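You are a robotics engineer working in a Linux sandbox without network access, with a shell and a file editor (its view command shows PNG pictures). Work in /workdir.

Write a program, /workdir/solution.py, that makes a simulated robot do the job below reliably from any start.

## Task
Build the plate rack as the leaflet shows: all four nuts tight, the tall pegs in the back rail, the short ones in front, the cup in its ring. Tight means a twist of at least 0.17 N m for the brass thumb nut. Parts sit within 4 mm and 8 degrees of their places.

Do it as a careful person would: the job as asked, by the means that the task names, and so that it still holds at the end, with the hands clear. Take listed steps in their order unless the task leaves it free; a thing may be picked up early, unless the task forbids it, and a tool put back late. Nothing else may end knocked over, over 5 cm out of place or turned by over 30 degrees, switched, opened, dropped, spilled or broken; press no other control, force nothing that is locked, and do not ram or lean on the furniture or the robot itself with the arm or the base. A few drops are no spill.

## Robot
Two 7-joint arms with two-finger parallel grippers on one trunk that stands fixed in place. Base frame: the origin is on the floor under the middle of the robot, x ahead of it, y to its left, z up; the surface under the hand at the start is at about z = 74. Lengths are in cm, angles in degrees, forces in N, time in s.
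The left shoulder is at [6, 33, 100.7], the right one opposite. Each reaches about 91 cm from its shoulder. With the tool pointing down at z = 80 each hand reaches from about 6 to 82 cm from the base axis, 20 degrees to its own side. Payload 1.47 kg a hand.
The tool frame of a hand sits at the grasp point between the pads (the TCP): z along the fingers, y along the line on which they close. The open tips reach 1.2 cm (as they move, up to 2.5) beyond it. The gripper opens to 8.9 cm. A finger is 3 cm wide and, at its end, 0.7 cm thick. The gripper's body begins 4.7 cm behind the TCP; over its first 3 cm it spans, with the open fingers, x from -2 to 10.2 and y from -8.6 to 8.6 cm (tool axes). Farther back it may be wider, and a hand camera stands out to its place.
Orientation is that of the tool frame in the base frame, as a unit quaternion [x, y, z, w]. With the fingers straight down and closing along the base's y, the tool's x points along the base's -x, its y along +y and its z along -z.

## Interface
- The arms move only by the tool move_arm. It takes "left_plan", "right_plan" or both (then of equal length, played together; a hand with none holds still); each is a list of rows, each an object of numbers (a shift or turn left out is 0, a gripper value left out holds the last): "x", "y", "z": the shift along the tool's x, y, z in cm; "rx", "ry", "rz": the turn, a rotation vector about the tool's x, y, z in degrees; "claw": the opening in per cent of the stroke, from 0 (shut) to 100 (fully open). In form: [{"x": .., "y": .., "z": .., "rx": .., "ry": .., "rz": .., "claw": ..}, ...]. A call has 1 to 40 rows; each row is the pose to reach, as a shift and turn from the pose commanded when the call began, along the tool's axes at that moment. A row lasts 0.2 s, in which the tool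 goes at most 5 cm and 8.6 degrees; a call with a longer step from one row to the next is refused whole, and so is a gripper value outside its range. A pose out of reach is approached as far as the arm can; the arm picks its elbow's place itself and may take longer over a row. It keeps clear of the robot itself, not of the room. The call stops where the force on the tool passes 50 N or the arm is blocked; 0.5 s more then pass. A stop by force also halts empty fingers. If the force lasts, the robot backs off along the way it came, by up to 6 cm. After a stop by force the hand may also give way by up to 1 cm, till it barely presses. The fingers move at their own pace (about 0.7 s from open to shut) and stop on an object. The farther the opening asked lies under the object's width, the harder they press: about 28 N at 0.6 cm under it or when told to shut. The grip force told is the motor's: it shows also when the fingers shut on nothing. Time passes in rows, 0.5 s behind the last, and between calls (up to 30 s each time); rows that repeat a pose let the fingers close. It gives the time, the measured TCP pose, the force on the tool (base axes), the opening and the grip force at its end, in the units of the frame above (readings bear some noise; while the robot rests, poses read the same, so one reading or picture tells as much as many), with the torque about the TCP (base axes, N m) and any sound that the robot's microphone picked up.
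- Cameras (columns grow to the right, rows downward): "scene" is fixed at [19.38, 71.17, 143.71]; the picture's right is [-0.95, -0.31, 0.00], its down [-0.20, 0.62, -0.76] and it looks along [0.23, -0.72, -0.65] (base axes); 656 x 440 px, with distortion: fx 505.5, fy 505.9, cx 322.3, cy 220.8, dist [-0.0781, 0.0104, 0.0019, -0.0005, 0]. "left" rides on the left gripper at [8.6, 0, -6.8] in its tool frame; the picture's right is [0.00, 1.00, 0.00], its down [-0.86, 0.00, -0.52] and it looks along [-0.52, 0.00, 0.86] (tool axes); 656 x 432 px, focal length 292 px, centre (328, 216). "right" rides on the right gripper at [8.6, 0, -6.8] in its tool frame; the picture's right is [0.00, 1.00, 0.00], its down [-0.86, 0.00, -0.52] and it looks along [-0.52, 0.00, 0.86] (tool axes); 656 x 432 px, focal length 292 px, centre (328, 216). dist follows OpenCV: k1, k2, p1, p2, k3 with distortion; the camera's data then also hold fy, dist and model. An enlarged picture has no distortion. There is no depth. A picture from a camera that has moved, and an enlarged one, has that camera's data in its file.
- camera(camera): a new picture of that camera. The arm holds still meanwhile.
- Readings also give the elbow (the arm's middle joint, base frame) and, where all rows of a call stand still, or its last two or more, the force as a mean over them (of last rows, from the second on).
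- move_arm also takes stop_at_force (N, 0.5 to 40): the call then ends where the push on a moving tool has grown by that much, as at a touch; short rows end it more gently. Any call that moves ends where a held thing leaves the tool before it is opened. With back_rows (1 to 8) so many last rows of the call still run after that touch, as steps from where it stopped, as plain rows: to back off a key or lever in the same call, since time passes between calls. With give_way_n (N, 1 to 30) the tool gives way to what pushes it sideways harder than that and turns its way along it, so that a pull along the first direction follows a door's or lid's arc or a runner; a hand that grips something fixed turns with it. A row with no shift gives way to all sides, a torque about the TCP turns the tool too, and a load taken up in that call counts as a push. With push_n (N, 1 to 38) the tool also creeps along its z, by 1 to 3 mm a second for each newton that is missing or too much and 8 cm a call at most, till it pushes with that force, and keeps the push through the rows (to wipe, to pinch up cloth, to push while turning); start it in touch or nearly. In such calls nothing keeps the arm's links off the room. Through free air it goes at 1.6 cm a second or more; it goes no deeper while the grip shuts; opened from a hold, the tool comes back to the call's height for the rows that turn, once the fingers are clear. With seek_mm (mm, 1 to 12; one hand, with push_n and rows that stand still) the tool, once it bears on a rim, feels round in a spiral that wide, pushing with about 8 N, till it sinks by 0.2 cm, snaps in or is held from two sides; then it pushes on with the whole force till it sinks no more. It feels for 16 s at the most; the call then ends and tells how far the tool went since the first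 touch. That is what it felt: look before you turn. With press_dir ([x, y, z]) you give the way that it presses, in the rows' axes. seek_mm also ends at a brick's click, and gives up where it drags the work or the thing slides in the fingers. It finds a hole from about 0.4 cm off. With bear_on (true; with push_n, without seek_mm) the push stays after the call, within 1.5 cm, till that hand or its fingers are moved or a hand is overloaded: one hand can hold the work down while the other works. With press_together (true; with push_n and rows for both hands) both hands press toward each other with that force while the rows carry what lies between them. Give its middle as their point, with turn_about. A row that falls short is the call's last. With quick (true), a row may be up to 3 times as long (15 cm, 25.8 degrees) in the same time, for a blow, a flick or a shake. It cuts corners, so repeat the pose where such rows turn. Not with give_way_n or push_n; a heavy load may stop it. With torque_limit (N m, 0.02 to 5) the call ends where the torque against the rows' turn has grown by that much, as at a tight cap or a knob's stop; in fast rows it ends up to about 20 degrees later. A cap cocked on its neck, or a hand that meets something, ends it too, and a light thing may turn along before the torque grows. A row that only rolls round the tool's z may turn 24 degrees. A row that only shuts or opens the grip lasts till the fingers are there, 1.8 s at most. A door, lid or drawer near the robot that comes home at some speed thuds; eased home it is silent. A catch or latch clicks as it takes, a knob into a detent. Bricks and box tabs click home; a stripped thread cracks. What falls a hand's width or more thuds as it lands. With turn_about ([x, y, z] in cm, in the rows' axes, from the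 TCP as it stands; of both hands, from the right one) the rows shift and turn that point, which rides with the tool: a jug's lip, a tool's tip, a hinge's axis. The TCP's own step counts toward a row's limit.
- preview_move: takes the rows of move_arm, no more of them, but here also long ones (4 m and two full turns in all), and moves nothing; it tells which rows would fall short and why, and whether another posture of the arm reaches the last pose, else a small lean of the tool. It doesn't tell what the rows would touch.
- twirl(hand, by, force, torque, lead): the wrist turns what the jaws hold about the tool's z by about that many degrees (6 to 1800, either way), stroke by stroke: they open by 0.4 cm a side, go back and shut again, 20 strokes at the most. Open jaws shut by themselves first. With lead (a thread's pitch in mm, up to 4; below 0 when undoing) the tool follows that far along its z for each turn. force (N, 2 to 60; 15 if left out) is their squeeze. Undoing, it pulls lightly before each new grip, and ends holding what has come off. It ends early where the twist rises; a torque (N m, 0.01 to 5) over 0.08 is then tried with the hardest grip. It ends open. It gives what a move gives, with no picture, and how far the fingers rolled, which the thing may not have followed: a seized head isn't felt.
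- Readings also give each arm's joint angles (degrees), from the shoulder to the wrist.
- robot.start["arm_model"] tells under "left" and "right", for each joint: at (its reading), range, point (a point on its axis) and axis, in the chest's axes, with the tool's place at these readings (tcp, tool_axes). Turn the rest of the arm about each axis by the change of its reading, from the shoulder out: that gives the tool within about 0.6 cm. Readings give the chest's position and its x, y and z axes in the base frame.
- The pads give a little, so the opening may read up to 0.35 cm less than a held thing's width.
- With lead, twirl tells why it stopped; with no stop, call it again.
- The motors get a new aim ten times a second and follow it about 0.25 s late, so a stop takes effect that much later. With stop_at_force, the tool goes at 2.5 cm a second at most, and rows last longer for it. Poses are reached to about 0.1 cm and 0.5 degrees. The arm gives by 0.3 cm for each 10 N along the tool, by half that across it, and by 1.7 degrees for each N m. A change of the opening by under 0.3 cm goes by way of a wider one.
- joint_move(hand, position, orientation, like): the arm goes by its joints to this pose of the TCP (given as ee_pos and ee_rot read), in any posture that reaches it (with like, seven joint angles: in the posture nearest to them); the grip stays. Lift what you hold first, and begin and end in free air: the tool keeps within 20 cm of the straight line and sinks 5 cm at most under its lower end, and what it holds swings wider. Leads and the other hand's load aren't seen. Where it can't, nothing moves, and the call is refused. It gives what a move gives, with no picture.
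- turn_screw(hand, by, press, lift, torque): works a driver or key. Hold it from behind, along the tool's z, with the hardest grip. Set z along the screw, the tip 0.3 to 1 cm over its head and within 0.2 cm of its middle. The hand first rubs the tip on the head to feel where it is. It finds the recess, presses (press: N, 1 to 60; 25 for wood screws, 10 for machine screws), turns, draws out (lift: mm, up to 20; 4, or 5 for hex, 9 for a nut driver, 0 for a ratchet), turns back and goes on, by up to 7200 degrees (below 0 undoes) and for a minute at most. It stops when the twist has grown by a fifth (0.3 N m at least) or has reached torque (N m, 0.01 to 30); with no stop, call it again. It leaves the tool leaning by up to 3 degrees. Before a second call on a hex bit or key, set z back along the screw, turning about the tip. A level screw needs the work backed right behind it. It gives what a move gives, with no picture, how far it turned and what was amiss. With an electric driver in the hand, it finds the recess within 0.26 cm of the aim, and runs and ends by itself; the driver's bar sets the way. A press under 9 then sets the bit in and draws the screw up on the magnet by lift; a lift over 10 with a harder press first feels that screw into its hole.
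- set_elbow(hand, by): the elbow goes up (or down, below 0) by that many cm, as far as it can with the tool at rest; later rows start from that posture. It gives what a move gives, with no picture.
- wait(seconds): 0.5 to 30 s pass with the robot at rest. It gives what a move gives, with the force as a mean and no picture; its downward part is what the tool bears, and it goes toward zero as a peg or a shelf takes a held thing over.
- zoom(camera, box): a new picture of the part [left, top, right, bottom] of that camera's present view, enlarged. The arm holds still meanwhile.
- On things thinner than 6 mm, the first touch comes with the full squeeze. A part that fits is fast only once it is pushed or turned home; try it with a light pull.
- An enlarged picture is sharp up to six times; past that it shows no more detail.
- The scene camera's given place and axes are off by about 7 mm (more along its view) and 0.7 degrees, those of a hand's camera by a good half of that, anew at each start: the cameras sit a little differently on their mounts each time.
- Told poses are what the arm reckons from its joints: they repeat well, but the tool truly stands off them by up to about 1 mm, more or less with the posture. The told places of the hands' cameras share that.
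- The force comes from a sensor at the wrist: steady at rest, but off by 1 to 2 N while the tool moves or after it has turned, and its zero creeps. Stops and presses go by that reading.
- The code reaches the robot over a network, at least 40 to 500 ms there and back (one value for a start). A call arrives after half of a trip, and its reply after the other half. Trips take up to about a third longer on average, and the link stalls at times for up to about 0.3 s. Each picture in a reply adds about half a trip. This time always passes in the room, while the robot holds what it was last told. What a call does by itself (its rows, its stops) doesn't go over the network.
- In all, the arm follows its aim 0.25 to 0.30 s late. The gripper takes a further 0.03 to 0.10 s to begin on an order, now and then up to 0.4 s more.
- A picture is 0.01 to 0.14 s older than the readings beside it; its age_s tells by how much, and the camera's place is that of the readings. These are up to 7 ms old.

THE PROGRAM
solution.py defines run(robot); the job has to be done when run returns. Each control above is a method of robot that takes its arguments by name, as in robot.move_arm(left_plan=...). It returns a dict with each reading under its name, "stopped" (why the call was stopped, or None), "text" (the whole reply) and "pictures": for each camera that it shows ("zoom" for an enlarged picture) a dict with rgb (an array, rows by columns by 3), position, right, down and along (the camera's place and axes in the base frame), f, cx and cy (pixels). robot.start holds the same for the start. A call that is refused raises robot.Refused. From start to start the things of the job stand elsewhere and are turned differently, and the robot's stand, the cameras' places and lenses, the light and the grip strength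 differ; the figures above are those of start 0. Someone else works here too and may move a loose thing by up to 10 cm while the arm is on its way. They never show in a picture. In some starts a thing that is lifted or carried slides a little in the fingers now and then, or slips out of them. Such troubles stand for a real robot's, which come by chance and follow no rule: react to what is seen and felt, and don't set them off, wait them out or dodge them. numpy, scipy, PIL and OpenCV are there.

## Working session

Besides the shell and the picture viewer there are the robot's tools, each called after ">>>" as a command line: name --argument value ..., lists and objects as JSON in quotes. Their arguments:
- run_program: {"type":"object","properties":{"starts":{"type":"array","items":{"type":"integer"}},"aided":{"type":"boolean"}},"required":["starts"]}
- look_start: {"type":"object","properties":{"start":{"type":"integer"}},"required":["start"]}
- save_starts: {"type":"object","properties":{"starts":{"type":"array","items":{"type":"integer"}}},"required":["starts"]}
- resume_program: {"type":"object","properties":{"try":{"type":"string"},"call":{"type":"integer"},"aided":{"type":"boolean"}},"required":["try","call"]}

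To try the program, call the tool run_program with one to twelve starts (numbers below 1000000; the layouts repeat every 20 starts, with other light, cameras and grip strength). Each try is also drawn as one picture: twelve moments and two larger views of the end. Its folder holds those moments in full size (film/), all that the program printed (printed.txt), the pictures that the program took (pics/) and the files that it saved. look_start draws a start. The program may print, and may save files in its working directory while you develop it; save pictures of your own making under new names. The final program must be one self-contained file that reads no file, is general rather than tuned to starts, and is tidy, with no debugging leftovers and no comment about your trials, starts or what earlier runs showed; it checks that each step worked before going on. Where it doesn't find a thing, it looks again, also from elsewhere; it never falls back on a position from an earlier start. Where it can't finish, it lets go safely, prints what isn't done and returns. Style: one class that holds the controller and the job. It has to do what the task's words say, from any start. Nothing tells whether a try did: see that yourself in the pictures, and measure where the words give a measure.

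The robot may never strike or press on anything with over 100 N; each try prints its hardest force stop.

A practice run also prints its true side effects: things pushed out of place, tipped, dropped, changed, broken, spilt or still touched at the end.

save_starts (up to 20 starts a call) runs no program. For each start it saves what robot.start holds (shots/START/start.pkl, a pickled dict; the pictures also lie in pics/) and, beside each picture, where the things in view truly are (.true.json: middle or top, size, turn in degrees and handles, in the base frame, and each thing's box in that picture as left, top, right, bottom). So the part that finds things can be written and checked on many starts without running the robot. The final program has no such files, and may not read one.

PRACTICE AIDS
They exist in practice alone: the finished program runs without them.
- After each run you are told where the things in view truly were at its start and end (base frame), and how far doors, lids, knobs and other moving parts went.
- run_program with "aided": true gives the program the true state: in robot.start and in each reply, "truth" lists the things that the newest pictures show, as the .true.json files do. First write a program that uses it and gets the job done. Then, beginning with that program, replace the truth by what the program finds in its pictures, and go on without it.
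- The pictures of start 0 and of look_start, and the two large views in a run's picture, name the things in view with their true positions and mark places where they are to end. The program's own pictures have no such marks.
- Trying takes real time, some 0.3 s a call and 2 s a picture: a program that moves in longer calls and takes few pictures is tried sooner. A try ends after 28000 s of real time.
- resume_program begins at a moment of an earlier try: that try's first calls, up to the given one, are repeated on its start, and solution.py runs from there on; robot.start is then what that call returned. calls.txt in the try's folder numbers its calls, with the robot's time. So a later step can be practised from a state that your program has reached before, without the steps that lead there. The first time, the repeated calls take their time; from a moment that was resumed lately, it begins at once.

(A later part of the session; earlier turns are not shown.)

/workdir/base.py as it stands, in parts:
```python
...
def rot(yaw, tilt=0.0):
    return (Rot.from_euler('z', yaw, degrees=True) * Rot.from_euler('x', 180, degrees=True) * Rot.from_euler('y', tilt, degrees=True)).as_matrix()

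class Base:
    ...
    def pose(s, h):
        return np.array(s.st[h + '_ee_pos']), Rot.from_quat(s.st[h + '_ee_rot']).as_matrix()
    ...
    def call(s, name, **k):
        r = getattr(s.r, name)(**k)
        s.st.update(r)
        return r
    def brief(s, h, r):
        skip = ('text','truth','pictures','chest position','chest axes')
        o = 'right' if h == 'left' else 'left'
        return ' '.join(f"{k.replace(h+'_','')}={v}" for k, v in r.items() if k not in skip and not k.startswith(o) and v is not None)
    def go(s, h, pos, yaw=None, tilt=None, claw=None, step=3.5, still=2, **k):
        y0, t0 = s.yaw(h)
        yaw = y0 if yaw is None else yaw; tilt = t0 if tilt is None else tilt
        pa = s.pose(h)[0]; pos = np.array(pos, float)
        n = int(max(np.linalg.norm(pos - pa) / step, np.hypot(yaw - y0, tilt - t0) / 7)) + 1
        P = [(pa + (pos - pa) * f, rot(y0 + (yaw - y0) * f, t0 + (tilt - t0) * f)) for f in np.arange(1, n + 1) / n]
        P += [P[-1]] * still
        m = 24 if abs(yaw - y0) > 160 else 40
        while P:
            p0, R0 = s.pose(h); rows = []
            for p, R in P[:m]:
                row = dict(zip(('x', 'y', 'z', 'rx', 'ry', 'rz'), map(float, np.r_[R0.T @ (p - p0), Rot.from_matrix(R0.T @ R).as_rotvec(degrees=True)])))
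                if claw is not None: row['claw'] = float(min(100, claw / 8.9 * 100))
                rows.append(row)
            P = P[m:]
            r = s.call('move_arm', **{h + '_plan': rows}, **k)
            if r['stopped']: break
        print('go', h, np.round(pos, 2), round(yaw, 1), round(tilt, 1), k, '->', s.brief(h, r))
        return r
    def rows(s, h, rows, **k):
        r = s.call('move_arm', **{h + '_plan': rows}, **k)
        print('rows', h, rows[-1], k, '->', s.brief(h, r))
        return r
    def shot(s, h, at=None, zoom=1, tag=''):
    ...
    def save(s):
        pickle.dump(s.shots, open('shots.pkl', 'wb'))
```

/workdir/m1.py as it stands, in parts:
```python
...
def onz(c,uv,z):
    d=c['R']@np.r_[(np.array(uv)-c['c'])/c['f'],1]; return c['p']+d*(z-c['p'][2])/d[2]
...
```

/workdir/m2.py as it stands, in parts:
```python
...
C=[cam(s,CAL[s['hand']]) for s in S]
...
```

```bash
cd /workdir && python3 -c "
from m2 import *
k=1/.72
print(onz(C[7],(338,353),79.5),onz(C[8],(999-656,285),79.5))
for uv in [(45,96),(96,207),(444,100),(386,207)]: print(onz(C[23],np.array(uv)*k,79.5))
"
python3 - <<'EOF'
s=open('/workdir/base.py').read()
s=s.replace("""        skip = ('text','truth','pictures','chest position','chest axes')""","""        skip = ('text','truth','pictures','chest position','chest axes',h+'_elbow',h+'_joint angles',h+" joints allow a turn about the tool's z of")""")
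s+='''
    def fine(s, h, pos, yaw, tilt=0, n=4):
        for i in range(n):
            p, R = s.pose(h)
            e = R.T @ (np.array(pos) - p); w = Rot.from_matrix(R.T @ rot(yaw, tilt)).as_rotvec(degrees=True)
            print('   err', e.round(2), w.round(2))
            if np.abs(e).max() < .025 and np.abs(w).max() < .13: break
            s.call('move_arm', **{h + '_plan': [dict(zip(('x', 'y', 'z', 'rx', 'ry', 'rz'), map(float, np.r_[e, w])))] * 2})
    def down(s, h, d, step=.15, **k):
        n = min(38, int(abs(d) / step) + 1)
        return s.rows(h, [{'z': d * (i + 1) / n} for i in range(n)] + [{'z': d}] * 2, **k)
    def claw(s, h, c):
        return s.rows(h, [{'claw': c / 8.9 * 100}] * 3)
'''
open('/workdir/base.py','w').write(s)
EOF
cat base.py > solution.py; cat >> solution.py <<'EOF'
def run(robot):
    b = Base(robot); L='left'; R='right'
    try:
        yaw=-0.95; ex=np.array([np.cos(np.radians(yaw-90)),np.sin(np.radians(yaw-90))]); ey=np.array([-ex[1],ex[0]])
        o=np.array([52.87,20.97])+11.2*ex
        at=lambda u,v,z: np.r_[o+u*ex+v*ey,z]
        b.go(R,[35,-40,105],180,0)
        b.go(L,[44,20,100],0,0)
        for c,y,u in (((48.755,28.745),-6.08,-11.2),((55.875,35.22),-1.2,11.2)):
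            b.go(L,[*c,88],y,0,claw=3.6); b.go(L,[*c,80],y,0); b.fine(L,[*c,80],y)
            b.go(L,[*c,76.9],y,0,stop_at_force=8); b.fine(L,[*c,76.9],y); b.claw(L,0); b.shot(L,tag='grip')
            b.go(L,[*c,84],y,0); b.go(L,at(u,0,84),yaw,0); b.go(L,at(u,0,83),yaw,0); b.fine(L,at(u,0,83),yaw); b.shot(L,tag='over')
            b.down(L,5.2,stop_at_force=6); b.shot(L,tag='down'); b.claw(L,3.4); b.go(L,at(u,0,88),yaw,0)
        b.go(L,[44,8,90],90,0)
        for c,y,v in (((36.845,6.15),96.79,4.2),((30.405,6.17),92.68,-4.2)):
            b.go(L,[*c,88],y,0,claw=3.6); b.go(L,[*c,80],y,0); b.fine(L,[*c,80],y)
            b.go(L,[*c,76.9],y,0,stop_at_force=8); b.fine(L,[*c,76.9],y); b.claw(L,0); b.shot(L,tag='grip')
            b.go(L,[*c,84],y,0); b.go(L,at(0,v,84),yaw+90,0); b.go(L,at(0,v,83),yaw+90,0); b.fine(L,at(0,v,83),yaw+90); b.shot(L,tag='over')
            b.down(L,4.0,stop_at_force=6); b.shot(L,tag='down'); b.claw(L,3.4); b.go(L,at(0,v,88),yaw+90,0)
        b.shot(L,tag='rails')
        c=(31.34,-13.96)
        b.go(L,[*c,88],90,0,claw=3.6); b.go(L,[*c,80],90,0); b.fine(L,[*c,80],90)
        b.go(L,[*c,76.8],90,0,stop_at_force=8); b.fine(L,[*c,76.8],90); b.claw(L,0); b.shot(L,tag='grip')
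        b.go(L,[*c,84],90,0); b.go(L,at(11.2,4.2,84),90,0); b.go(L,at(11.2,4.2,83),90,0); b.fine(L,at(11.2,4.2,83),90); b.shot(L,tag='over')
        b.down(L,2.0,step=.08,stop_at_force=3); b.shot(L,tag='down')
        for i in range(2):
            r=b.call('twirl',hand=L,by=1800,lead=1.0,torque=0.22); print(b.brief(L,r)); print(b.st['left_joint angles']); b.shot(L,tag='twirl')
            print(r['truth'])
    finally:
        b.save()
EOF
```

```text
{'left': array([-2.35881390e-01, -2.54622417e-02,  5.92573775e-01, -2.35561438e-01,
        5.46973871e-02,  4.05542201e-01,  1.82221381e-05]), 'right': array([ 1.54124378e-01,  1.13998937e-01, -2.79981312e-01,  2.07237848e-01,
        1.17239300e-01,  4.53835886e-02,  8.39857625e-05])}
[48.71668316 21.04930073 79.5       ] [57.11438162 20.89817739 79.5       ]
[57.10731218 20.84285911 79.5       ]
[48.61475257 20.99620159 79.5       ]
[56.77397317 -1.47880601 79.5       ]
[48.43433963 -1.28663765 79.5       ]
```

```bash
cd /workdir && sed -i 's/yaw=-0.95/yaw=-0.8/; s/52.87,20.97/52.89,20.97/' solution.py
```

```text
(no output)
```

>>> run_program --starts '[0]' --aided true

```text
start 0: the program ran to its end; ended at 343 s after 124 calls; force stops 0; side effects: none; picture: runs/004_start0/film.png
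truly, at the start (base frame, cm): blue drip board middle [52.7, 5.8, 76.8], turned -91.0 degrees; notched bearer middle [48.7, 28.8, 75.0], turned -96.0 degrees; peg rail middle [30.4, 6.2, 75.0], turned -87.0 degrees; notched bearer middle [55.9, 35.2, 75.0], turned -91.0 degrees; peg rail middle [36.8, 6.2, 75.0], turned -83.0 degrees; short peg middle [59.7, -24.4, 77.9], turned -83.0 degrees; short peg middle [56.1, -24.8, 77.9], turned -83.0 degrees; short peg middle [52.6, -25.3, 77.9], turned -83.0 degrees; short peg middle [49.0, -25.7, 77.9], turned -83.0 degrees; short peg middle [45.4, -26.1, 77.9], turned -83.0 degrees; tall peg middle [60.4, -29.9, 80.1], turned -83.0 degrees; tall peg middle [56.8, -30.4, 80.1], turned -83.0 degrees; tall peg middle [53.2, -30.8, 80.1], turned -83.0 degrees; tall peg middle [49.7, -31.2, 80.1], turned -83.0 degrees; tall peg middle [46.1, -31.7, 80.1], turned -83.0 degrees; cutlery cup middle [34.3, 32.9, 78.5], turned -77.0 degrees
truly, at the end (base frame, cm): blue drip board middle [52.7, 5.8, 76.8], turned -91.0 degrees; notched bearer middle [52.9, 20.9, 76.2], turned -91.0 degrees; peg rail middle [48.5, 9.8, 77.4], turned -91.0 degrees; notched bearer middle [52.5, -1.4, 76.2], turned -91.0 degrees; peg rail middle [56.9, 9.6, 77.4], turned -91.0 degrees; short peg middle [59.7, -24.4, 77.9], turned -83.0 degrees; short peg middle [56.1, -24.8, 77.9], turned -83.0 degrees; short peg middle [52.6, -25.3, 77.9], turned -83.0 degrees; short peg middle [49.0, -25.7, 77.9], turned -83.0 degrees; short peg middle [45.4, -26.1, 77.9], turned -83.0 degrees; tall peg middle [60.4, -29.9, 80.1], turned -83.0 degrees; tall peg middle [56.8, -30.4, 80.1], turned -83.0 degrees; tall peg middle [53.2, -30.8, 80.1], turned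 -83.0 degrees; tall peg middle [49.7, -31.2, 80.1], turned -83.0 degrees; tall peg middle [46.1, -31.7, 80.1], turned -83.0 degrees; cutlery cup middle [34.3, 32.9, 78.5], turned -77.0 degrees
', 'centre': [34.3, 32.9, 78.5], 'size': [5.6, 5.6, 9.0], 'yaw': -77.0, 'tilt': 0, 'foot_top_z': [74.0, 83.0]}]
time=342.4 ee_pos=[56.8, -1.5, 82.22] ee_rot=[0.345, 0.938, -0.008, 0.004] ft_force=[3.4, 2.7, 4.4] mean force=[3.31, 2.8, 4.37] moment=[-0.4, 0.54, -0.01] opening=3.81 finger_force=0.1 fingers rolled=900.0 strokes=6
[0.8, 45.4, 43.8, 89.3, -34.2, 58.7, -166.6]
[{'name': 'blue drip board', 'centre': [52.7, 5.8, 76.8], 'size': [35.6, 15.6, 5.5], 'yaw': -91.0, 'tilt': 0, 'foot_top_z': [74.0, 79.5]}, {'name': 'notched bearer', 'centre': [52.9, 20.9, 76.2], 'size': [2.4, 14.0, 2.0], 'yaw': -91.0, 'tilt': 0, 'foot_top_z': [75.2, 77.2]}, {'name': 'peg rail', 'centre': [48.5, 9.8, 77.4], 'size': [25.6, 2.4, 2.0], 'yaw': -91.0, 'tilt': 0, 'foot_top_z': [76.4, 78.4]}, {'name': 'notched bearer', 'centre': [52.5, -1.4, 76.2], 'size': [2.4, 14.0, 2.0], 'yaw': -91.0, 'tilt': 0, 'foot_top_z': [75.2, 77.2]}, {'name': 'peg rail', 'centre': [56.9, 9.6, 77.4], 'size': [25.6, 2.4, 2.0], 'yaw': -91.0, 'tilt': 0, 'foot_top_z': [76.4, 78.4]}, {'name': 'short peg', 'centre': [59.7, -24.4, 77.9], 'size': [1.2, 1.2, 7.0], 'yaw': -83.0, 'tilt': 0, 'foot_top_z': [74.4, 81.4]}, {'name': 'short peg', 'centre': [56.1, -24.8, 77.9], 'size': [1.2, 1.2, 7.0], 'yaw': -83.0, 'tilt': 0, 'foot_top_z': [74.4, 81.4]}, {'name': 'short peg', 'centre': [52.6, -25.3, 77.9], 'size': [1.2, 1.2, 7.0], 'yaw': -83.0, 'tilt': 0, 'foot_top_z': [74.4, 81.4]}, {'name': 'short peg', 'centre': [49.0, -25.7, 77.9], 'size': [1.2, 1.2, 7.0], 'yaw': -83.0, 'tilt': 0, 'foot_top_z': [74.4, 81.4]}, {'name': 'short peg', 'centre':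 [45.4, -26.1, 77.9], 'size': [1.2, 1.2, 7.0], 'yaw': -83.0, 'tilt': 0, 'foot_top_z': [74.4, 81.4]}, {'name': 'tall peg', 'centre': [60.4, -29.9, 80.1], 'size': [1.2, 1.2, 11.5], 'yaw': -83.0, 'tilt': 0, 'foot_top_z': [74.4, 85.9]}, {'name': 'tall peg', 'centre': [56.8, -30.4, 80.1], 'size': [1.2, 1.2, 11.5], 'yaw': -83.0, 'tilt': 0, 'foot_top_z': [74.4, 85.9]}, {'name': 'tall peg', 'centre': [53.2, -30.8, 80.1], 'size': [1.2, 1.2, 11.5], 'yaw': -83.0, 'tilt': 0, 'foot_top_z': [74.4, 85.9]}, {'name': 'tall peg', 'centre': [49.7, -31.2, 80.1], 'size': [1.2, 1.2, 11.5], 'yaw': -83.0, 'tilt': 0, 'foot_top_z': [74.4, 85.9]}, {'name': 'tall peg', 'centre': [46.1, -31.7, 80.1], 'size': [1.2, 1.2, 11.5], 'yaw': -83.0, 'tilt': 0, 'foot_top_z': [74.4, 85.9]}, {'name': 'cutlery cup', 'centre': [34.3, 32.9, 78.5], 'size': [5.6, 5.6, 9.0], 'yaw': -77.0, 'tilt': 0, 'foot_top_z': [74.0, 83.0]}]
```

```bash
cd /workdir; grep -v "^\[{" runs/004_start0/printed.txt | sed 's/ft_force=\[[^]]*\] //; s/ee_rot=\[[^]]*\] //' | grep -v "^go.*{} ->" | cut -c1-260 | awk 'NR<26 || /^rows/ || NR>80'; python3 show.py 004 4 0.72 0-2 6-8 12-17
```

```text
   err [-0.04 -0.01  0.02] [ 0.23 -0.01  0.12]
   err [-0.05 -0.01  0.04] [ 0.23 -0.01  0.12]
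   err [ 0.09 -0.08 -0.06] [-0.48 -0.32 -0.46]
   err [0.01 0.08 0.02] [ 0.22 -0.13  0.01]
go left [48.76 28.74 76.9 ] -6.1 0 {'stop_at_force': 8} -> time=22.9 ee_pos=[48.72, 28.75, 76.87] mean force=[-0.08, 0.13, -0.2] moment=[0.0, 0.01, 0.02] opening=3.6 finger_force=0.1
   err [ 0.04  0.   -0.03] [ 0.23 -0.01  0.01]
   err [-0.09  0.03 -0.01] [ 0.23 -0.01  0.01]
   err [ 0.   -0.02  0.  ] [-0.33  0.25  0.01]
   err [ 0.01 -0.01 -0.  ] [ 0.23 -0.01  0.12]
rows left {'claw': 0.0} {} -> time=30.1 ee_pos=[48.74, 28.74, 76.9] mean force=[-0.2, 0.18, -0.11] moment=[-0.03, -0.01, 0.01] opening=2.42 finger_force=27.7
   err [0.12 0.03 0.07] [-0.11  0.34 -0.23]
   err [-0.03 -0.04 -0.02] [-0.34 -0.11  0.34]
   err [-0.04 -0.03 -0.04] [ 0.35  0.23 -0.23]
   err [0.   0.07 0.07] [-0.34 -0.11  0.34]
rows left {'z': 5.2} {'stop_at_force': 6} -> stopped=stopped in row 35 (left hand): the force on the tool changed by as much as was asked; the commanded pose now lies on the row's line, as far along as the tool got time=50.4 ee_pos=[52.89, 20.92, 78.11] moment
rows left {'claw': 38.20224719101123} {} -> time=52.8 ee_pos=[52.9, 20.92, 78.11] mean force=[0.39, 0.36, 0.2] moment=[-0.03, 0.09, 0.0] opening=3.39 finger_force=0.0
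   err [ 0.03  0.01 -0.01] [-0.23  0.12  0.05]
   err [-0.08  0.05  0.02] [ 0.34 -0.12 -0.52]
   err [0.03 0.01 0.01] [-0.23  0.12  0.05]
   err [ 0.03 -0.    0.01] [-0.23  0.12  0.05]
go left [55.88 35.22 76.9 ] -1.2 0 {'stop_at_force': 8} -> time=67.4 ee_pos=[55.88, 35.26, 76.91] mean force=[0.11, 0.18, -0.34] moment=[-0.01, -0.01, 0.01] opening=3.6 finger_force=0.1
   err [-0.    0.04  0.01] [ 0.34 -0.23  0.05]
   err [-0.02  0.04  0.01] [ 0.    0.46 -0.06]
   err [-0.04 -0.06 -0.01] [-0.23  0.   -0.06]
   err [-0.01  0.04 -0.02] [-0.23  0.   -0.06]
rows left {'claw': 0.0} {} -> time=74.9 ee_pos=[55.78, 35.25, 76.87] mean force=[0.48, 0.47, -0.52] moment=[-0.05, 0.07, 0.0] opening=2.42 finger_force=28.3
rows left {'z': 5.2} {'stop_at_force': 6} -> stopped=stopped in row 17 (left hand): the force on the tool changed by as much as was asked; the commanded pose now lies on the row's line, as far along as the tool got time=93.4 ee_pos=[52.55, -1.41, 81.02] moment
rows left {'claw': 38.20224719101123} {} -> time=96.0 ee_pos=[52.57, -1.41, 81.03] mean force=[-0.03, 0.09, -0.01] moment=[-0.02, -0.02, 0.01] opening=3.39 finger_force=0.1
rows left {'claw': 0.0} {} -> time=116.3 ee_pos=[36.83, 6.19, 76.9] mean force=[0.09, -0.14, 0.48] moment=[0.23, 0.03, 0.02] opening=2.42 finger_force=27.9
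rows left {'z': 4.0} {'stop_at_force': 6} -> stopped=stopped in row 22 (left hand): the force on the tool changed by as much as was asked; the commanded pose now lies on the row's line, as far along as the tool got time=135.0 ee_pos=[56.96, 9.72, 80.23] moment
rows left {'claw': 38.20224719101123} {} -> time=137.3 ee_pos=[56.94, 9.72, 80.23] mean force=[-0.13, 0.1, -0.44] moment=[-0.05, 0.0, 0.0] opening=3.36 finger_force=0.2
rows left {'claw': 0.0} {} -> time=160.1 ee_pos=[30.46, 6.18, 76.94] mean force=[0.14, 0.1, 0.12] moment=[0.02, 0.0, 0.01] opening=2.42 finger_force=27.8
rows left {'z': 4.0} {'stop_at_force': 6} -> stopped=stopped in row 29 (left hand): the force on the tool changed by as much as was asked; the commanded pose now lies on the row's line, as far along as the tool got time=179.8 ee_pos=[48.52, 9.85, 79.33] mean f
rows left {'claw': 38.20224719101123} {} -> time=182.2 ee_pos=[48.52, 9.85, 79.33] mean force=[-0.3, -0.17, 0.01] moment=[0.07, -0.04, 0.0] opening=3.36 finger_force=0.3
rows left {'claw': 0.0} {} -> time=200.2 ee_pos=[31.35, -13.95, 76.8] mean force=[0.55, 0.42, -0.11] moment=[-0.08, 0.06, 0.0] opening=2.55 finger_force=28.3
rows left {'z': 2.0} {'stop_at_force': 3} -> stopped=stopped in row 5 (left hand): the force on the tool changed by as much as was asked; the commanded pose now lies on the row's line, as far along as the tool got time=215.8 ee_pos=[56.73, -1.45, 82.98] moment
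```

View /workdir/pics/m.png

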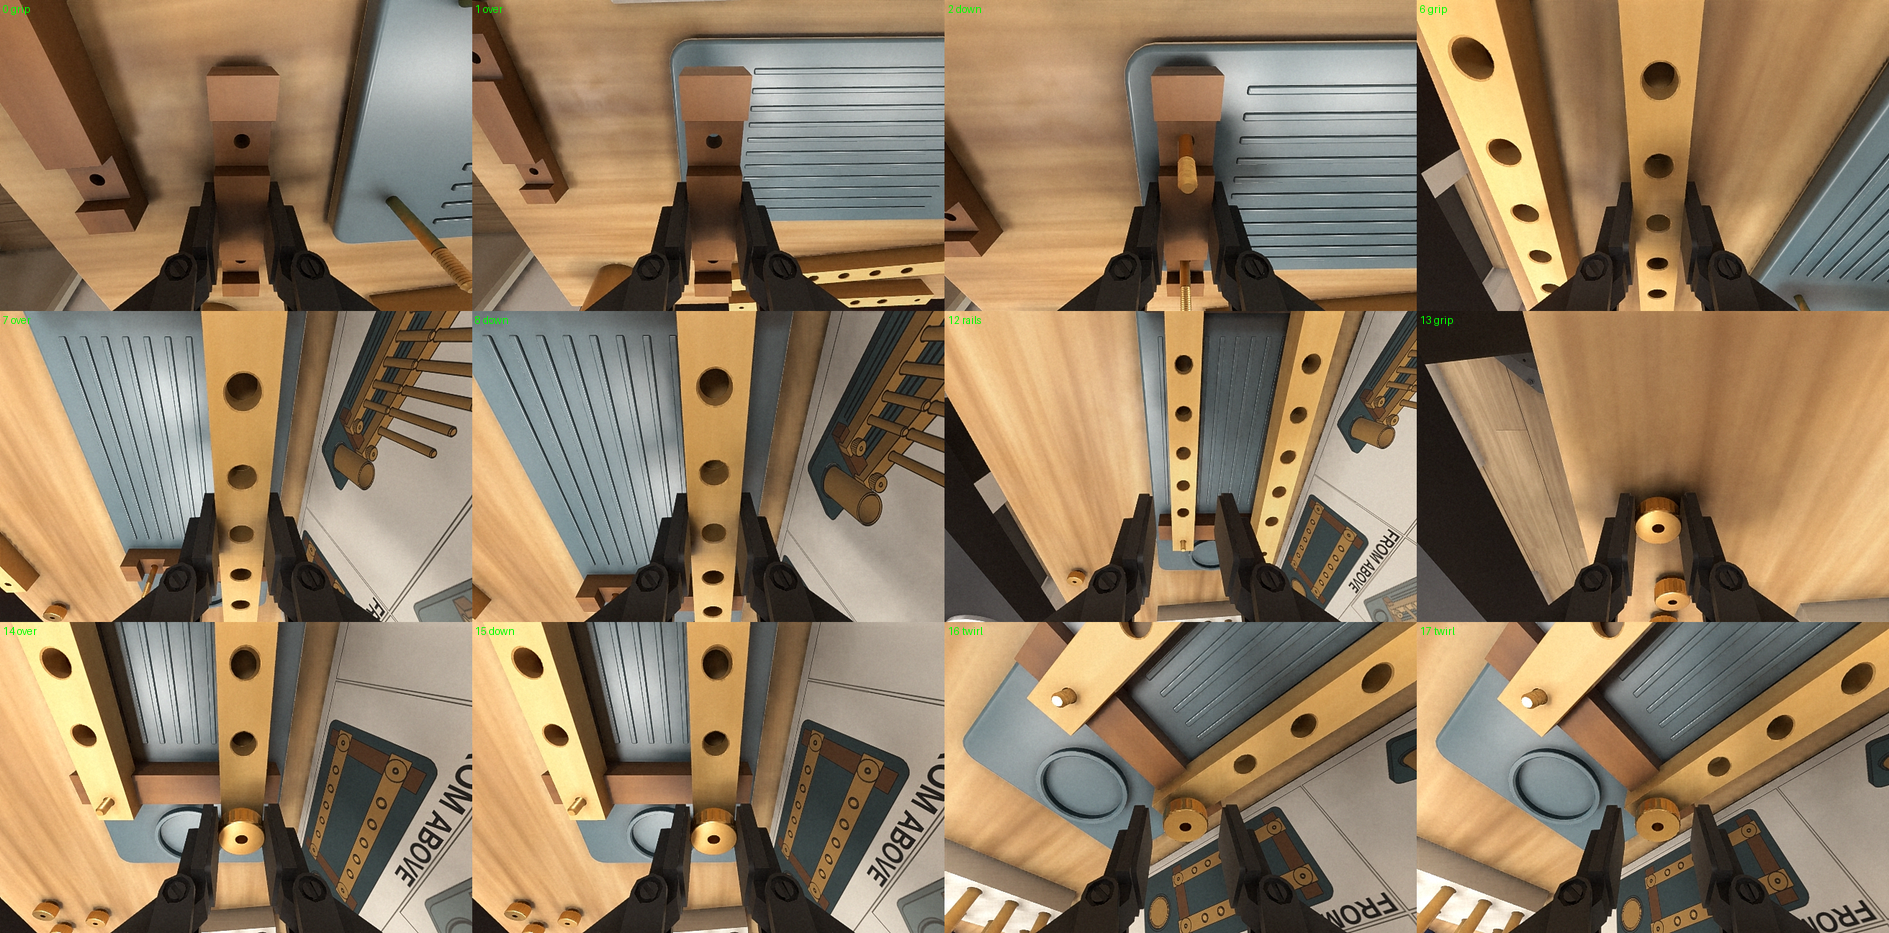

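```bash
cd /workdir && grep -v "^\[{" runs/004_start0/printed.txt | sed 's/the force on the tool changed by as much as was asked; the commanded pose now lies on the row.s line, as far along as the tool got/FORCE/' > /tmp/p; tail -12 /tmp/p | cut -c1-420; grep -B4 "FORCE" /tmp/p | cut -c1-300 | head -24; tail -12 runs/004_start0/calls.txt
```

```text
go left [ 31.34 -13.96  84.  ] 90 0 {} -> time=202.9 ee_pos=[31.36, -13.98, 84.01] ee_rot=[0.71, 0.705, 0.0, 0.0] ft_force=[0.1, 0.4, -0.8] mean force=[-0.06, 0.72, -0.39] moment=[-0.07, 0.02, -0.01] opening=2.55 finger_force=27.3
go left [56.78 -1.49 84.  ] 90 0 {} -> time=206.1 ee_pos=[56.75, -1.42, 83.85] ee_rot=[0.707, 0.707, -0.001, 0.0] ft_force=[-0.1, 0.2, -0.6] mean force=[0.55, 0.31, -0.56] moment=[-0.03, -0.02, -0.01] opening=2.55 finger_force=28.1
go left [56.78 -1.49 83.  ] 90 0 {} -> time=207.6 ee_pos=[56.77, -1.53, 83.04] ee_rot=[0.707, 0.707, -0.001, 0.0] ft_force=[0.0, 0.6, -0.5] mean force=[0.14, 0.56, -0.39] moment=[-0.09, 0.0, -0.01] opening=2.55 finger_force=28.1
   err [0.04 0.01 0.04] [-0.08  0.08  0.  ]
   err [ 0.04 -0.    0.06] [-0.08  0.08  0.  ]
   err [-0.05  0.01 -0.04] [-0. -0.  0.]
   err [ 0.05 -0.   -0.01] [-0.08  0.08  0.  ]
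rows left {'z': 2.0} {'stop_at_force': 3} -> stopped=stopped in row 5 (left hand): FORCE time=215.8 ee_pos=[56.73, -1.45, 82.98] ee_rot=[0.707, 0.707, 0.004, 0.001] ft_force=[-0.2, 0.0, 0.6] moment=[0.0, -0.03, 0.0] opening=2.55 finger_force=28.0 stopped in row 5 (left hand)=the force on the tool changed by as much as was asked; the commanded pose now lies on the row's line, as far along as the tool got
time=275.8 ee_pos=[56.75, -1.54, 82.45] ee_rot=[0.344, 0.939, 0.0, 0.005] ft_force=[3.4, 2.8, 4.6] mean force=[3.3, 2.93, 4.71] moment=[-0.42, 0.54, 0.0] opening=3.81 finger_force=0.1 fingers rolled=1030.0 strokes=6
[0.8, 45.6, 44.6, 88.9, -35.6, 59.8, -165.5]
time=342.4 ee_pos=[56.8, -1.5, 82.22] ee_rot=[0.345, 0.938, -0.008, 0.004] ft_force=[3.4, 2.7, 4.4] mean force=[3.31, 2.8, 4.37] moment=[-0.4, 0.54, -0.01] opening=3.81 finger_force=0.1 fingers rolled=900.0 strokes=6
[0.8, 45.4, 43.8, 89.3, -34.2, 58.7, -166.6]
   err [0.12 0.03 0.07] [-0.11  0.34 -0.23]
   err [-0.03 -0.04 -0.02] [-0.34 -0.11  0.34]
   err [-0.04 -0.03 -0.04] [ 0.35  0.23 -0.23]
   err [0.   0.07 0.07] [-0.34 -0.11  0.34]
rows left {'z': 5.2} {'stop_at_force': 6} -> stopped=stopped in row 35 (left hand): FORCE time=50.4 ee_pos=[52.89, 20.92, 78.11] ee_rot=[1.0, -0.009, 0.003, 0.002] ft_force=[0.1, 0.7, 0.6] moment=[-0.1, -0.04, 0.0] opening=2.42 finger_force=27.5 stopped in row 35 (left hand)=the force on the tool ch
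--
   err [-0.03  0.06 -0.02] [ 0.11 -0.12  0.11]
   err [-0.06 -0.07  0.01] [-0.34  0.   -0.35]
   err [ 0.08  0.03 -0.06] [ 0.11 -0.12  0.11]
   err [-0.08 -0.06  0.06] [0.23 0.34 0.11]
rows left {'z': 5.2} {'stop_at_force': 6} -> stopped=stopped in row 17 (left hand): FORCE time=93.4 ee_pos=[52.55, -1.41, 81.02] ee_rot=[1.0, -0.006, 0.0, -0.004] ft_force=[-0.2, 0.0, 0.6] moment=[-0.01, -0.02, 0.01] opening=2.42 finger_force=28.0 stopped in row 17 (left hand)=the force on the tool 
--
   err [ 0.03  0.03 -0.01] [-0.41 -0.24  0.31]
   err [ 0.01  0.05 -0.02] [ 0.24  0.08 -0.17]
   err [-0.03 -0.07  0.05] [ 0.24  0.08 -0.17]
   err [ 0.01  0.02 -0.  ] [-0.16  0.33 -0.17]
rows left {'z': 4.0} {'stop_at_force': 6} -> stopped=stopped in row 22 (left hand): FORCE time=135.0 ee_pos=[56.96, 9.72, 80.23] ee_rot=[0.711, 0.703, -0.001, 0.001] ft_force=[0.1, 0.1, 0.0] moment=[0.02, -0.06, 0.0] opening=2.42 finger_force=27.9 stopped in row 22 (left hand)=the force on the tool 
--
   err [ 0.01 -0.01  0.04] [-0.08  0.41  0.07]
   err [ 0.01 -0.04 -0.04] [-0.08 -0.08 -0.41]
   err [0.01 0.   0.04] [ 0.32 -0.33  0.15]
   err [-0.02 -0.01 -0.06] [-0.24 -0.08  0.15]
rows left {'z': 4.0} {'stop_at_force': 6} -> stopped=stopped in row 29 (left hand): FORCE time=179.8 ee_pos=[48.52, 9.85, 79.33] ee_rot=[0.711, 0.703, -0.003, 0.001] ft_force=[-0.5, -0.1, 1.2] mean force=[-2.2, 0.64, 5.91] moment=[0.18, 0.0, 0.05] opening=2.42 finger_force=27.8 stopped in row 29 (le
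--
113 207.6 s move_arm
114 209.0 s move_arm
115 210.4 s move_arm
116 211.8 s move_arm
117 213.2 s move_arm
118 213.8 s camera
119 215.8 s move_arm
120 216.2 s camera
121 275.8 s twirl
122 276.2 s camera
123 342.4 s twirl
124 342.8 s camera
```

```bash
cd /workdir && sed -i 's/^        r = getattr(s.r, name)(\*\*k)/        r = getattr(s.r, name)(**k)\n        if r.get("stopped"): r = {a: v for a, v in r.items() if not a.startswith("stopped in")}/' base.py && cat base.py > solution.py; cat >> solution.py <<'EOF'
def run(robot):
    b = Base(robot); L='left'; R='right'
    T=time.time()
    try:
        yaw=-0.8; ex=np.array([np.cos(np.radians(yaw-90)),np.sin(np.radians(yaw-90))]); ey=np.array([-ex[1],ex[0]])
        o=np.array([52.89,20.97])+11.2*ex
        at=lambda u,v,z: np.r_[o+u*ex+v*ey,z]
        b.go(R,[45,-35,98],30,0)
        p0,R0=b.pose(R); acc=np.zeros(3)
        for d,n in [((0,0,0),2)]*2+[((0,0,.1),2)]*4+[((0,0,1),3)]*3+[((0,0,-1),3),((0,0,1),3)]*2+[((.01,0,0),2)]*3+[((.05,0,0),2)]*3+[((0,0,0),8)]+[((1,0,0),1),((0,0,0),1),((0,0,0),1),((0,0,.2),2),((0,0,.2),2),((0,0,.2),2)]:
            r=b.call('move_arm',right_plan=[dict(zip('xyz',d))]*n); acc+=d
            p,Q=b.pose(R); print(d,n,(R0.T@(p-p0)-acc).round(2),Rot.from_matrix(R0.T@Q).as_rotvec(degrees=True).round(2),r['right_joint angles'],r['time'])
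        b.go(R,[35,-40,105],30,0)
        print('real',time.time()-T)
        z=81.8
        b.go(L,at(11.2,4.2,z),-50,0,claw=3.4)
        for k in range(24):
            rows=[{'claw':0}]+[{'rz':22*i,'z':22*i/3600} for i in range(1,8)]+[{'rz':154,'z':154/3600}]
            r=b.rows(L,rows,torque_limit=0.12)
            if r['stopped']: break
            r=b.call('move_arm',left_plan=[{'claw':38}]+[{'rz':-22*i} for i in range(1,8)]+[{'rz':-154}])
        print('real',time.time()-T)
        b.shot(L,tag='snug')
        r=b.call('wait',seconds=.5); print(b.brief(L,r))
        for k in range(6):
            r=b.rows(L,[{'rz':1*i} for i in range(1,4)]+[{'rz':3}]*2)
            if abs(r['left_moment'][2])>.24: break
        b.claw(L,3.4); b.shot(L,tag='tight'); b.shot(L,at(11.2,4.2,79),4,tag='tight')
        b.go(L,at(11.2,4.2,92)); b.go(L,at(0,0,92),-90); b.shot(L,tag='rack')
        print('real',time.time()-T)
    finally:
        b.save()
EOF
```

```text
(no output)
```

>>> resume_program --try "004_start0" --call 123

```text
start 0: the program ran to its end; ended at 441 s after 51 calls; force stops 0; side effects: none; picture: runs/005_start0/film.png
truly, at the start (base frame, cm): blue drip board middle [52.7, 5.8, 76.8], turned -91.0 degrees; notched bearer middle [48.7, 28.8, 75.0], turned -96.0 degrees; peg rail middle [30.4, 6.2, 75.0], turned -87.0 degrees; notched bearer middle [55.9, 35.2, 75.0], turned -91.0 degrees; peg rail middle [36.8, 6.2, 75.0], turned -83.0 degrees; short peg middle [59.7, -24.4, 77.9], turned -83.0 degrees; short peg middle [56.1, -24.8, 77.9], turned -83.0 degrees; short peg middle [52.6, -25.3, 77.9], turned -83.0 degrees; short peg middle [49.0, -25.7, 77.9], turned -83.0 degrees; short peg middle [45.4, -26.1, 77.9],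 turned -83.0 degrees; tall peg middle [60.4, -29.9, 80.1], turned -83.0 degrees; tall peg middle [56.8, -30.4, 80.1], turned -83.0 degrees; tall peg middle [53.2, -30.8, 80.1], turned -83.0 degrees; tall peg middle [49.7, -31.2, 80.1], turned -83.0 degrees; tall peg middle [46.1, -31.7, 80.1], turned -83.0 degrees; cutlery cup middle [34.3, 32.9, 78.5], turned -77.0 degrees
truly, at the end (base frame, cm): blue drip board middle [52.7, 5.8, 76.8], turned -91.0 degrees; notched bearer middle [52.9, 20.9, 76.2], turned -91.0 degrees; peg rail middle [48.5, 9.8, 77.4], turned -91.0 degrees; notched bearer middle [52.5, -1.4, 76.2], turned -91.0 degrees; peg rail middle [56.9, 9.6, 77.4], turned -91.0 degrees; short peg middle [59.7, -24.4, 77.9], turned -83.0 degrees; short peg middle [56.1, -24.8, 77.9], turned -83.0 degrees; short peg middle [52.6, -25.3, 77.9], turned -83.0 degrees; short peg middle [49.0, -25.7, 77.9], turned -83.0 degrees; short peg middle [45.4, -26.1, 77.9], turned -83.0 degrees; tall peg middle [60.4, -29.9, 80.1], turned -83.0 degrees; tall peg middle [56.8, -30.4, 80.1], turned -83.0 degrees; tall peg middle [53.2, -30.8, 80.1], turned -83.0 degrees; tall peg middle [49.7, -31.2, 80.1], turned -83.0 degrees; tall peg middle [46.1, -31.7, 80.1], turned -83.0 degrees; cutlery cup middle [34.3, 32.9, 78.5], turned -77.0 degrees
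 row 7 (left hand): the torque grew by the amount asked; the commanded pose is now the measured one time=417.2 ee_pos=[56.79, -1.49, 81.66] ee_rot=[-0.425, 0.905, -0.002, -0.003] ft_force=[1.7, 2.2, 2.0] moment=[-0.28, 0.22, -0.11] opening=2.48 finger_force=27.8
real 103.40201115608215
time=419.4 ee_pos=[56.79, -1.49, 81.66] ee_rot=[-0.426, 0.905, -0.002, -0.003] ft_force=[1.1, 0.5, 2.0] mean force=[0.8, 0.98, 2.2] moment=[-0.3, 0.24, -0.01] opening=2.48 finger_force=27.7
rows left {'rz': 3} {} -> time=421.4 ee_pos=[56.81, -1.47, 81.67] ee_rot=[-0.405, 0.914, -0.002, -0.003] ft_force=[0.4, 2.1, 3.0] mean force=[0.82, 1.25, 2.18] moment=[-0.28, 0.26, 0.08] opening=2.48 finger_force=27.9
rows left {'rz': 3} {} -> time=423.5 ee_pos=[56.81, -1.47, 81.67] ee_rot=[-0.38, 0.925, -0.002, -0.003] ft_force=[2.2, 1.3, 2.5] mean force=[1.87, 1.57, 2.65] moment=[-0.15, 0.35, 0.12] opening=2.48 finger_force=28.0
rows left {'rz': 3} {} -> time=425.6 ee_pos=[56.81, -1.47, 81.67] ee_rot=[-0.357, 0.934, -0.002, -0.003] ft_force=[1.2, 2.6, 2.7] mean force=[1.86, 1.9, 2.53] moment=[-0.28, 0.3, 0.21] opening=2.48 finger_force=28.0
rows left {'rz': 3} {} -> time=427.6 ee_pos=[56.82, -1.47, 81.67] ee_rot=[-0.331, 0.943, -0.002, -0.003] ft_force=[3.6, 0.8, 2.3] mean force=[2.23, 1.89, 2.72] moment=[-0.31, 0.29, 0.12] opening=2.48 finger_force=27.8
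rows left {'rz': 3} {} -> time=429.6 ee_pos=[56.83, -1.46, 81.67] ee_rot=[-0.308, 0.951, -0.002, -0.003] ft_force=[1.5, 2.5, 2.9] mean force=[1.79, 2.0, 2.99] moment=[-0.48, 0.23, 0.23] opening=2.48 finger_force=27.6
rows left {'rz': 3} {} -> time=431.5 ee_pos=[56.85, -1.46, 81.67] ee_rot=[-0.284, 0.959, -0.001, -0.002] ft_force=[1.2, 3.3, 3.4] mean force=[2.13, 2.15, 3.18] moment=[-0.51, 0.27, 0.26] opening=2.52 finger_force=28.0
rows left {'claw': 38.20224719101123} {} -> time=433.4 ee_pos=[56.85, -1.46, 81.67] ee_rot=[-0.278, 0.961, -0.002, -0.002] ft_force=[1.9, 2.5, 2.9] mean force=[2.07, 2.43, 2.68] moment=[-0.38, 0.29, 0.01] opening=3.39 finger_force=0.0
go left [56.78 -1.49 92.  ] -147.7 0.3 {} -> time=436.6 ee_pos=[56.71, -1.52, 91.98] ee_rot=[-0.278, 0.961, -0.002, -0.002] ft_force=[2.1, 2.0, 2.9] mean force=[1.79, 2.14, 3.31] moment=[-0.3, 0.31, 0.0] opening=3.39 finger_force=0.0
go left [52.73  9.77 92.  ] -90 0.3 {} -> time=439.8 ee_pos=[52.69, 9.8, 92.04] ee_rot=[0.709, -0.705, 0.002, 0.0] ft_force=[1.1, 0.6, 1.1] mean force=[0.92, 0.93, 1.14] moment=[-0.08, 0.16, 0.01] opening=3.39 finger_force=0.0
real 161.0205261707306
```

```bash
cd /workdir; head -36 runs/005_start0/printed.txt | cut -c1-330; python3 show.py 005 4 0.72 0-3
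```

```text
go right [ 45. -35.  98.] 30 0 {} -> time=348.2 ee_pos=[45.02, -35.02, 98.03] ee_rot=[0.966, 0.259, 0.0, -0.001] ft_force=[-0.6, 0.0, 0.4] mean force=[-0.49, -0.12, 0.16] moment=[0.01, -0.08, -0.01] opening=8.89 finger_force=0.1
(0, 0, 0) 2 [-0.   -0.01  0.  ] [0. 0. 0.] [37.6, -19.7, -36.6, 130.5, -12.6, 66.1, -22.2] 349.6
(0, 0, 0) 2 [-0.   -0.01  0.  ] [0. 0. 0.] [37.6, -19.7, -36.6, 130.5, -12.6, 66.1, -22.2] 350.9
(0, 0, 0.1) 2 [-0.02 -0.01  0.  ] [0. 0. 0.] [37.5, -19.7, -36.6, 130.7, -12.6, 65.9, -22.2] 352.4
(0, 0, 0.1) 2 [-0.03 -0.01 -0.02] [0. 0. 0.] [37.5, -19.6, -36.6, 130.8, -12.6, 65.8, -22.3] 353.8
(0, 0, 0.1) 2 [-0.02  0.01  0.01] [0. 0. 0.] [37.5, -19.6, -36.7, 130.9, -12.6, 65.6, -22.3] 355.2
(0, 0, 0.1) 2 [-0.01 -0.02 -0.01] [0. 0. 0.] [37.5, -19.5, -36.7, 131.0, -12.6, 65.4, -22.3] 356.6
(0, 0, 1) 3 [ 0.   -0.01  0.05] [0. 0. 0.] [37.4, -18.8, -37.1, 132.3, -12.5, 63.6, -22.5] 358.3
(0, 0, 1) 3 [-0.05 -0.   -0.  ] [0. 0. 0.] [37.3, -18.3, -37.3, 133.5, -12.4, 61.9, -22.7] 359.9
(0, 0, 1) 3 [-0.02 -0.02  0.04] [0. 0. 0.] [37.3, -17.5, -37.7, 134.6, -12.2, 60.0, -23.0] 361.5
(0, 0, -1) 3 [-0.04 -0.04  0.03] [0. 0. 0.] [38.9, -18.7, -38.7, 133.5, -13.1, 61.9, -22.1] 363.1
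(0, 0, 1) 3 [-0.02 -0.03  0.02] [0. 0. 0.] [38.9, -17.9, -39.1, 134.6, -12.8, 60.1, -22.4] 364.8
(0, 0, -1) 3 [ 0.03 -0.01  0.01] [0. 0. 0.] [38.8, -18.5, -38.6, 133.4, -12.9, 61.9, -22.2] 366.4
(0, 0, 1) 3 [-0.02 -0.03  0.06] [0. 0. 0.] [38.7, -17.8, -38.9, 134.7, -12.7, 60.0, -22.5] 367.9
(0.01, 0, 0) 2 [-0.02 -0.02  0.05] [0. 0. 0.] [38.7, -17.8, -38.9, 134.7, -12.7, 60.0, -22.5] 369.3
(0.01, 0, 0) 2 [-0.03 -0.02  0.05] [0. 0. 0.] [38.7, -17.8, -38.9, 134.7, -12.7, 60.0, -22.5] 370.8
(0.01, 0, 0) 2 [-0.04 -0.02  0.05] [0. 0. 0.] [38.7, -17.8, -38.9, 134.7, -12.7, 60.0, -22.5] 372.1
(0.05, 0, 0) 2 [ 0.01 -0.02  0.04] [0. 0. 0.] [38.8, -17.6, -39.0, 134.5, -12.6, 60.0, -22.5] 373.5
(0.05, 0, 0) 2 [-0.04 -0.02  0.04] [0. 0. 0.] [38.8, -17.6, -39.0, 134.5, -12.6, 60.0, -22.5] 374.9
(0.05, 0, 0) 2 [0.02 0.01 0.04] [0. 0. 0.] [38.8, -17.3, -39.0, 134.3, -12.4, 60.0, -22.6] 376.3
(0, 0, 0) 8 [0.02 0.01 0.04] [0. 0. 0.] [38.8, -17.4, -39.0, 134.3, -12.4, 60.0, -22.6] 378.9
(1, 0, 0) 1 [ 0.01 -0.01  0.05] [0. 0. 0.] [39.6, -15.3, -39.2, 132.8, -11.1, 59.7, -23.0] 380.0
(0, 0, 0) 1 [-0.01 -0.02  0.06] [0. 0. 0.] [39.6, -15.3, -39.2, 132.9, -11.1, 59.7, -23.0] 381.3
(0, 0, 0) 1 [-0.01 -0.02  0.06] [0. 0. 0.] [39.6, -15.3, -39.2, 132.9, -11.1, 59.7, -23.0] 382.5
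(0, 0, 0.2) 2 [-0.03 -0.01  0.06] [0. 0. 0.] [39.6, -15.2, -39.3, 133.1, -11.0, 59.3, -23.1] 383.9
(0, 0, 0.2) 2 [-0.02 -0.02  0.06] [0. 0. 0.] [39.5, -15.0, -39.3, 133.3, -11.0, 58.9, -23.1] 385.3
(0, 0, 0.2) 2 [-0.02 -0.04  0.04] [0. 0. 0.] [39.5, -14.8, -39.4, 133.5, -10.9, 58.6, -23.2] 386.8
go right [ 35. -40. 105.] 30 0 {} -> time=389.2 ee_pos=[34.97, -39.95, 105.02] ee_rot=[0.966, 0.259, 0.0, -0.001] ft_force=[-0.4, -0.2, 0.1] mean force=[-1.11, -0.3, 0.43] moment=[0.04, -0.05, -0.01] opening=8.89 finger_force=0.2
real 48.157633781433105
go left [56.78 -1.49 81.8 ] -50 0 {} -> time=396.6 ee_pos=[56.76, -1.47, 81.76] ee_rot=[0.907, -0.421, 0.0, 0.003] ft_force=[-0.8, -1.3, -0.1] mean force=[-0.71, -1.22, -0.28] moment=[0.18, -0.12, 0.01] opening=3.39 finger_force=0.1
rows left {'rz': 154, 'z': 0.042777777777777776} {'torque_limit': 0.12} -> time=399.6 ee_pos=[56.8, -1.51, 81.73] ee_rot=[0.209, 0.978, -0.002, -0.001] ft_force=[3.0, 3.3, 4.9] moment=[-0.54, 0.54, -0.02] opening=2.55 finger_force=28.0
rows left {'rz': 154, 'z': 0.042777777777777776} {'torque_limit': 0.12} -> time=405.9 ee_pos=[56.8, -1.51, 81.72] ee_rot=[0.209, 0.978, -0.001, 0.0] ft_force=[3.5, 2.9, 4.9] moment=[-0.5, 0.55, -0.01] opening=2.52 finger_force=27.8
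rows left {'rz': 154, 'z': 0.042777777777777776} {'torque_limit': 0.12} -> time=411.9 ee_pos=[56.78, -1.5, 81.71] ee_rot=[0.208, 0.978, -0.001, 0.0] ft_force=[3.3, 3.7, 4.7] moment=[-0.58, 0.55, -0.02] opening=2.48 finger_force=28.1
rows left {'rz': 154, 'z': 0.042777777777777776} {'torque_limit': 0.12} -> stopped=stopped in row 7 (left hand): the torque grew by the amount asked; the commanded pose is now the measured one time=417.2 ee_pos=[56.79, -1.49, 81.66] ee_rot=[-0.425, 0.905, -0.002, -0.003] ft_force=[1.7, 2.2, 2.0] moment=[-0.28, 0.22, -0.11] openi
real 103.40201115608215
time=419.4 ee_pos=[56.79, -1.49, 81.66] ee_rot=[-0.426, 0.905, -0.002, -0.003] ft_force=[1.1, 0.5, 2.0] mean force=[0.8, 0.98, 2.2] moment=[-0.3, 0.24, -0.01] opening=2.48 finger_force=27.7
```

View /workdir/pics/m.png

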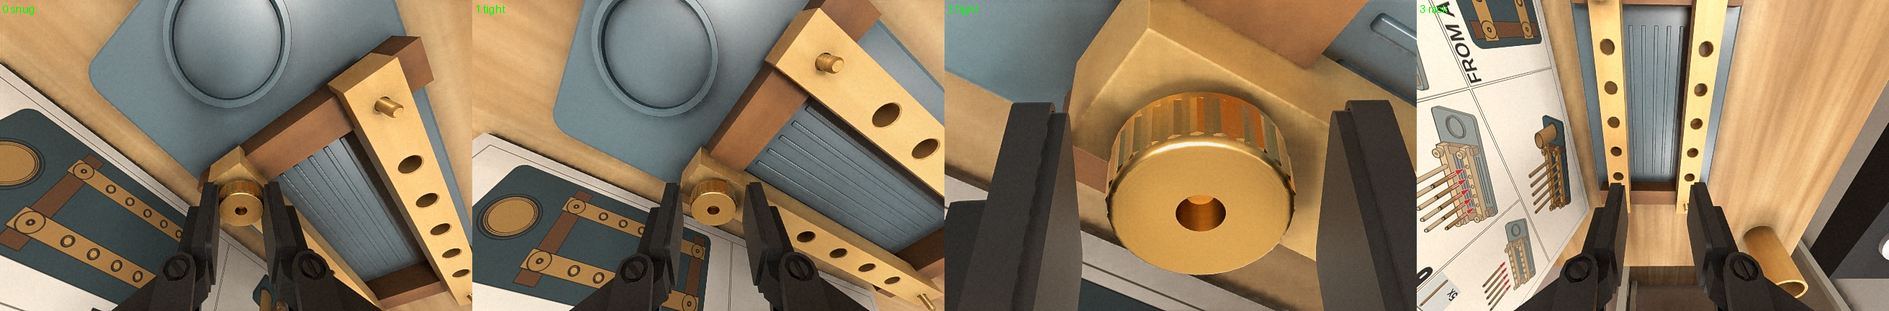

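```bash
cd /workdir && python3 - <<'EOF'
s=open('base.py').read()
s=s.replace("""        P = [(pa + (pos - pa) * f, rot(y0 + (yaw - y0) * f, t0 + (tilt - t0) * f)) for f in np.arange(1, n + 1) / n]""",
"""        D = max(np.linalg.norm(pos - pa), np.hypot(yaw - y0, tilt - t0) / 2, 1e-6)
        F = sorted(list(np.arange(1, n + 1) / n) + [1 - e / D for e in (1.2, .3) if e < D / n * .8])
        P = [(pa + (pos - pa) * f, rot(y0 + (yaw - y0) * f, t0 + (tilt - t0) * f)) for f in F]""")
s=s.replace("still=2","still=1")
s=s.replace("return ' '.join(f","return ' '.join(f",1).replace("and v is not None)","and v is not None).replace(\"the force on the tool changed by as much as was asked; the commanded pose now lies on the row's line, as far along as the tool got\",'FORCE')")
open('base.py','w').write(s)
EOF
cat base.py > solution.py; cat >> solution.py <<'EOF'
def run(robot):
    b = Base(robot); L='left'; R='right'
    try:
        yaw=-0.8; ex=np.array([np.cos(np.radians(yaw-90)),np.sin(np.radians(yaw-90))]); ey=np.array([-ex[1],ex[0]])
        o=np.array([52.89,20.97])+11.2*ex
        at=lambda u,v,z: np.r_[o+u*ex+v*ey,z]
        b.go(L,at(11.2,4.2,81.6),-50,0,claw=3.4)
        r=b.call('twirl',hand=L,by=900,lead=1.0,torque=0.28); print(b.brief(L,r)); 
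        b.go(L,at(11.2,4.2,81.4),-50,0,claw=3.4)
        r=b.call('twirl',hand=L,by=60,lead=1.0,torque=0.28); print(b.brief(L,r)); 
        b.go(L,at(11.2,4.2,95)); b.go(L,[40,35,100],0)
        c=(38.14,-23.36)
        b.go(R,[*c,95],90,0,claw=3.6); b.go(R,[*c,80],90,0)
        b.go(R,[*c,76.8],90,0,stop_at_force=8); b.claw(R,0); b.shot(R,tag='grip')
        b.go(R,[*c,92],90,0); b.go(R,at(11.2,-4.2,92),90,0); b.go(R,at(11.2,-4.0,83),90,0); b.shot(R,tag='over')
        b.down(R,1.5,step=.15,stop_at_force=6); b.shot(R,tag='down')
        b.rows(R,[{}]*3,push_n=8,seek_mm=3); b.shot(R,tag='down')
        b.rows(R,[{'rz':22*i,'z':22*i/3600} for i in range(1,8)],push_n=6,torque_limit=.12)
        b.rows(R,[{'z':-.15}]*3)
        b.rows(R,[{'z':.1}]*3)
        b.claw(R,3.4);b.go(R,at(11.2,-4.2,96),claw=2.4)
        for c,u,dv,tilt in (((46.1,-31.66),6.8,0,0),((49.67,-31.23),3.4,.35,0),((53.24,-30.8),0,0,20)):
            y=7; y2=40 if tilt else 90
            b.go(R,[*c,96],y,tilt,claw=2.4); b.go(R,[*c,90],y,tilt); b.shot(R,tag='peg')
            b.go(R,[*c,85.4],y,tilt,stop_at_force=8); b.claw(R,0); b.shot(R,tag='grip')
            b.go(R,[*c,99],y,tilt); b.go(R,at(u,0,99),y2,tilt);  b.go(R,at(u,0,90.2),y2,tilt); b.shot(R,tag='held'); b.go(R,at(u,4.2+dv,90.2),y2,tilt); b.shot(R,tag='over')
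            b.go(R,at(u,4.2+dv,87.3),y2,tilt,step=.15,stop_at_force=6)
            d=[float(x) for x in b.pose(R)[1].T@[0,0,-1]]
            if dv: b.rows(R,[{}]*3,push_n=12,seek_mm=4,press_dir=d)
            b.rows(R,[{}]*10,push_n=12,press_dir=d)
            b.rows(R,[{}]*10,push_n=22,press_dir=d); b.shot(R,tag='in')
            p=b.pose(R)[0]
            for k in range(5): b.rows(R,[dict(zip('xyz',[-.25*x for x in d]))]*3)
            b.rows(R,[{}]*10,push_n=22,press_dir=d)
            b.claw(R,2.4); b.go(R,at(u,4.2,96),y2,tilt); b.shot(R,tag='after')
        b.go(R,[40,-30,100],0,0)
        c=(34.26,32.95)
        b.go(L,[*c,92],0,0,claw=8); b.shot(L,tag='cup'); b.go(L,[*c,82],0,0,stop_at_force=8); b.claw(L,0); b.shot(L,tag='grip')
        b.go(L,[*c,100]); b.go(L,at(17.45,0,100),-90,0); b.go(L,at(17.45,0,85),-90,0); b.shot(L,tag='over')
        b.down(L,2.2,stop_at_force=6); b.claw(L,7); b.go(L,at(17.45,0,100)); b.go(L,at(0,-8,102),-170); b.shot(L,tag='end')
    finally:
        b.save()
EOF
```

```text
(no output)
```

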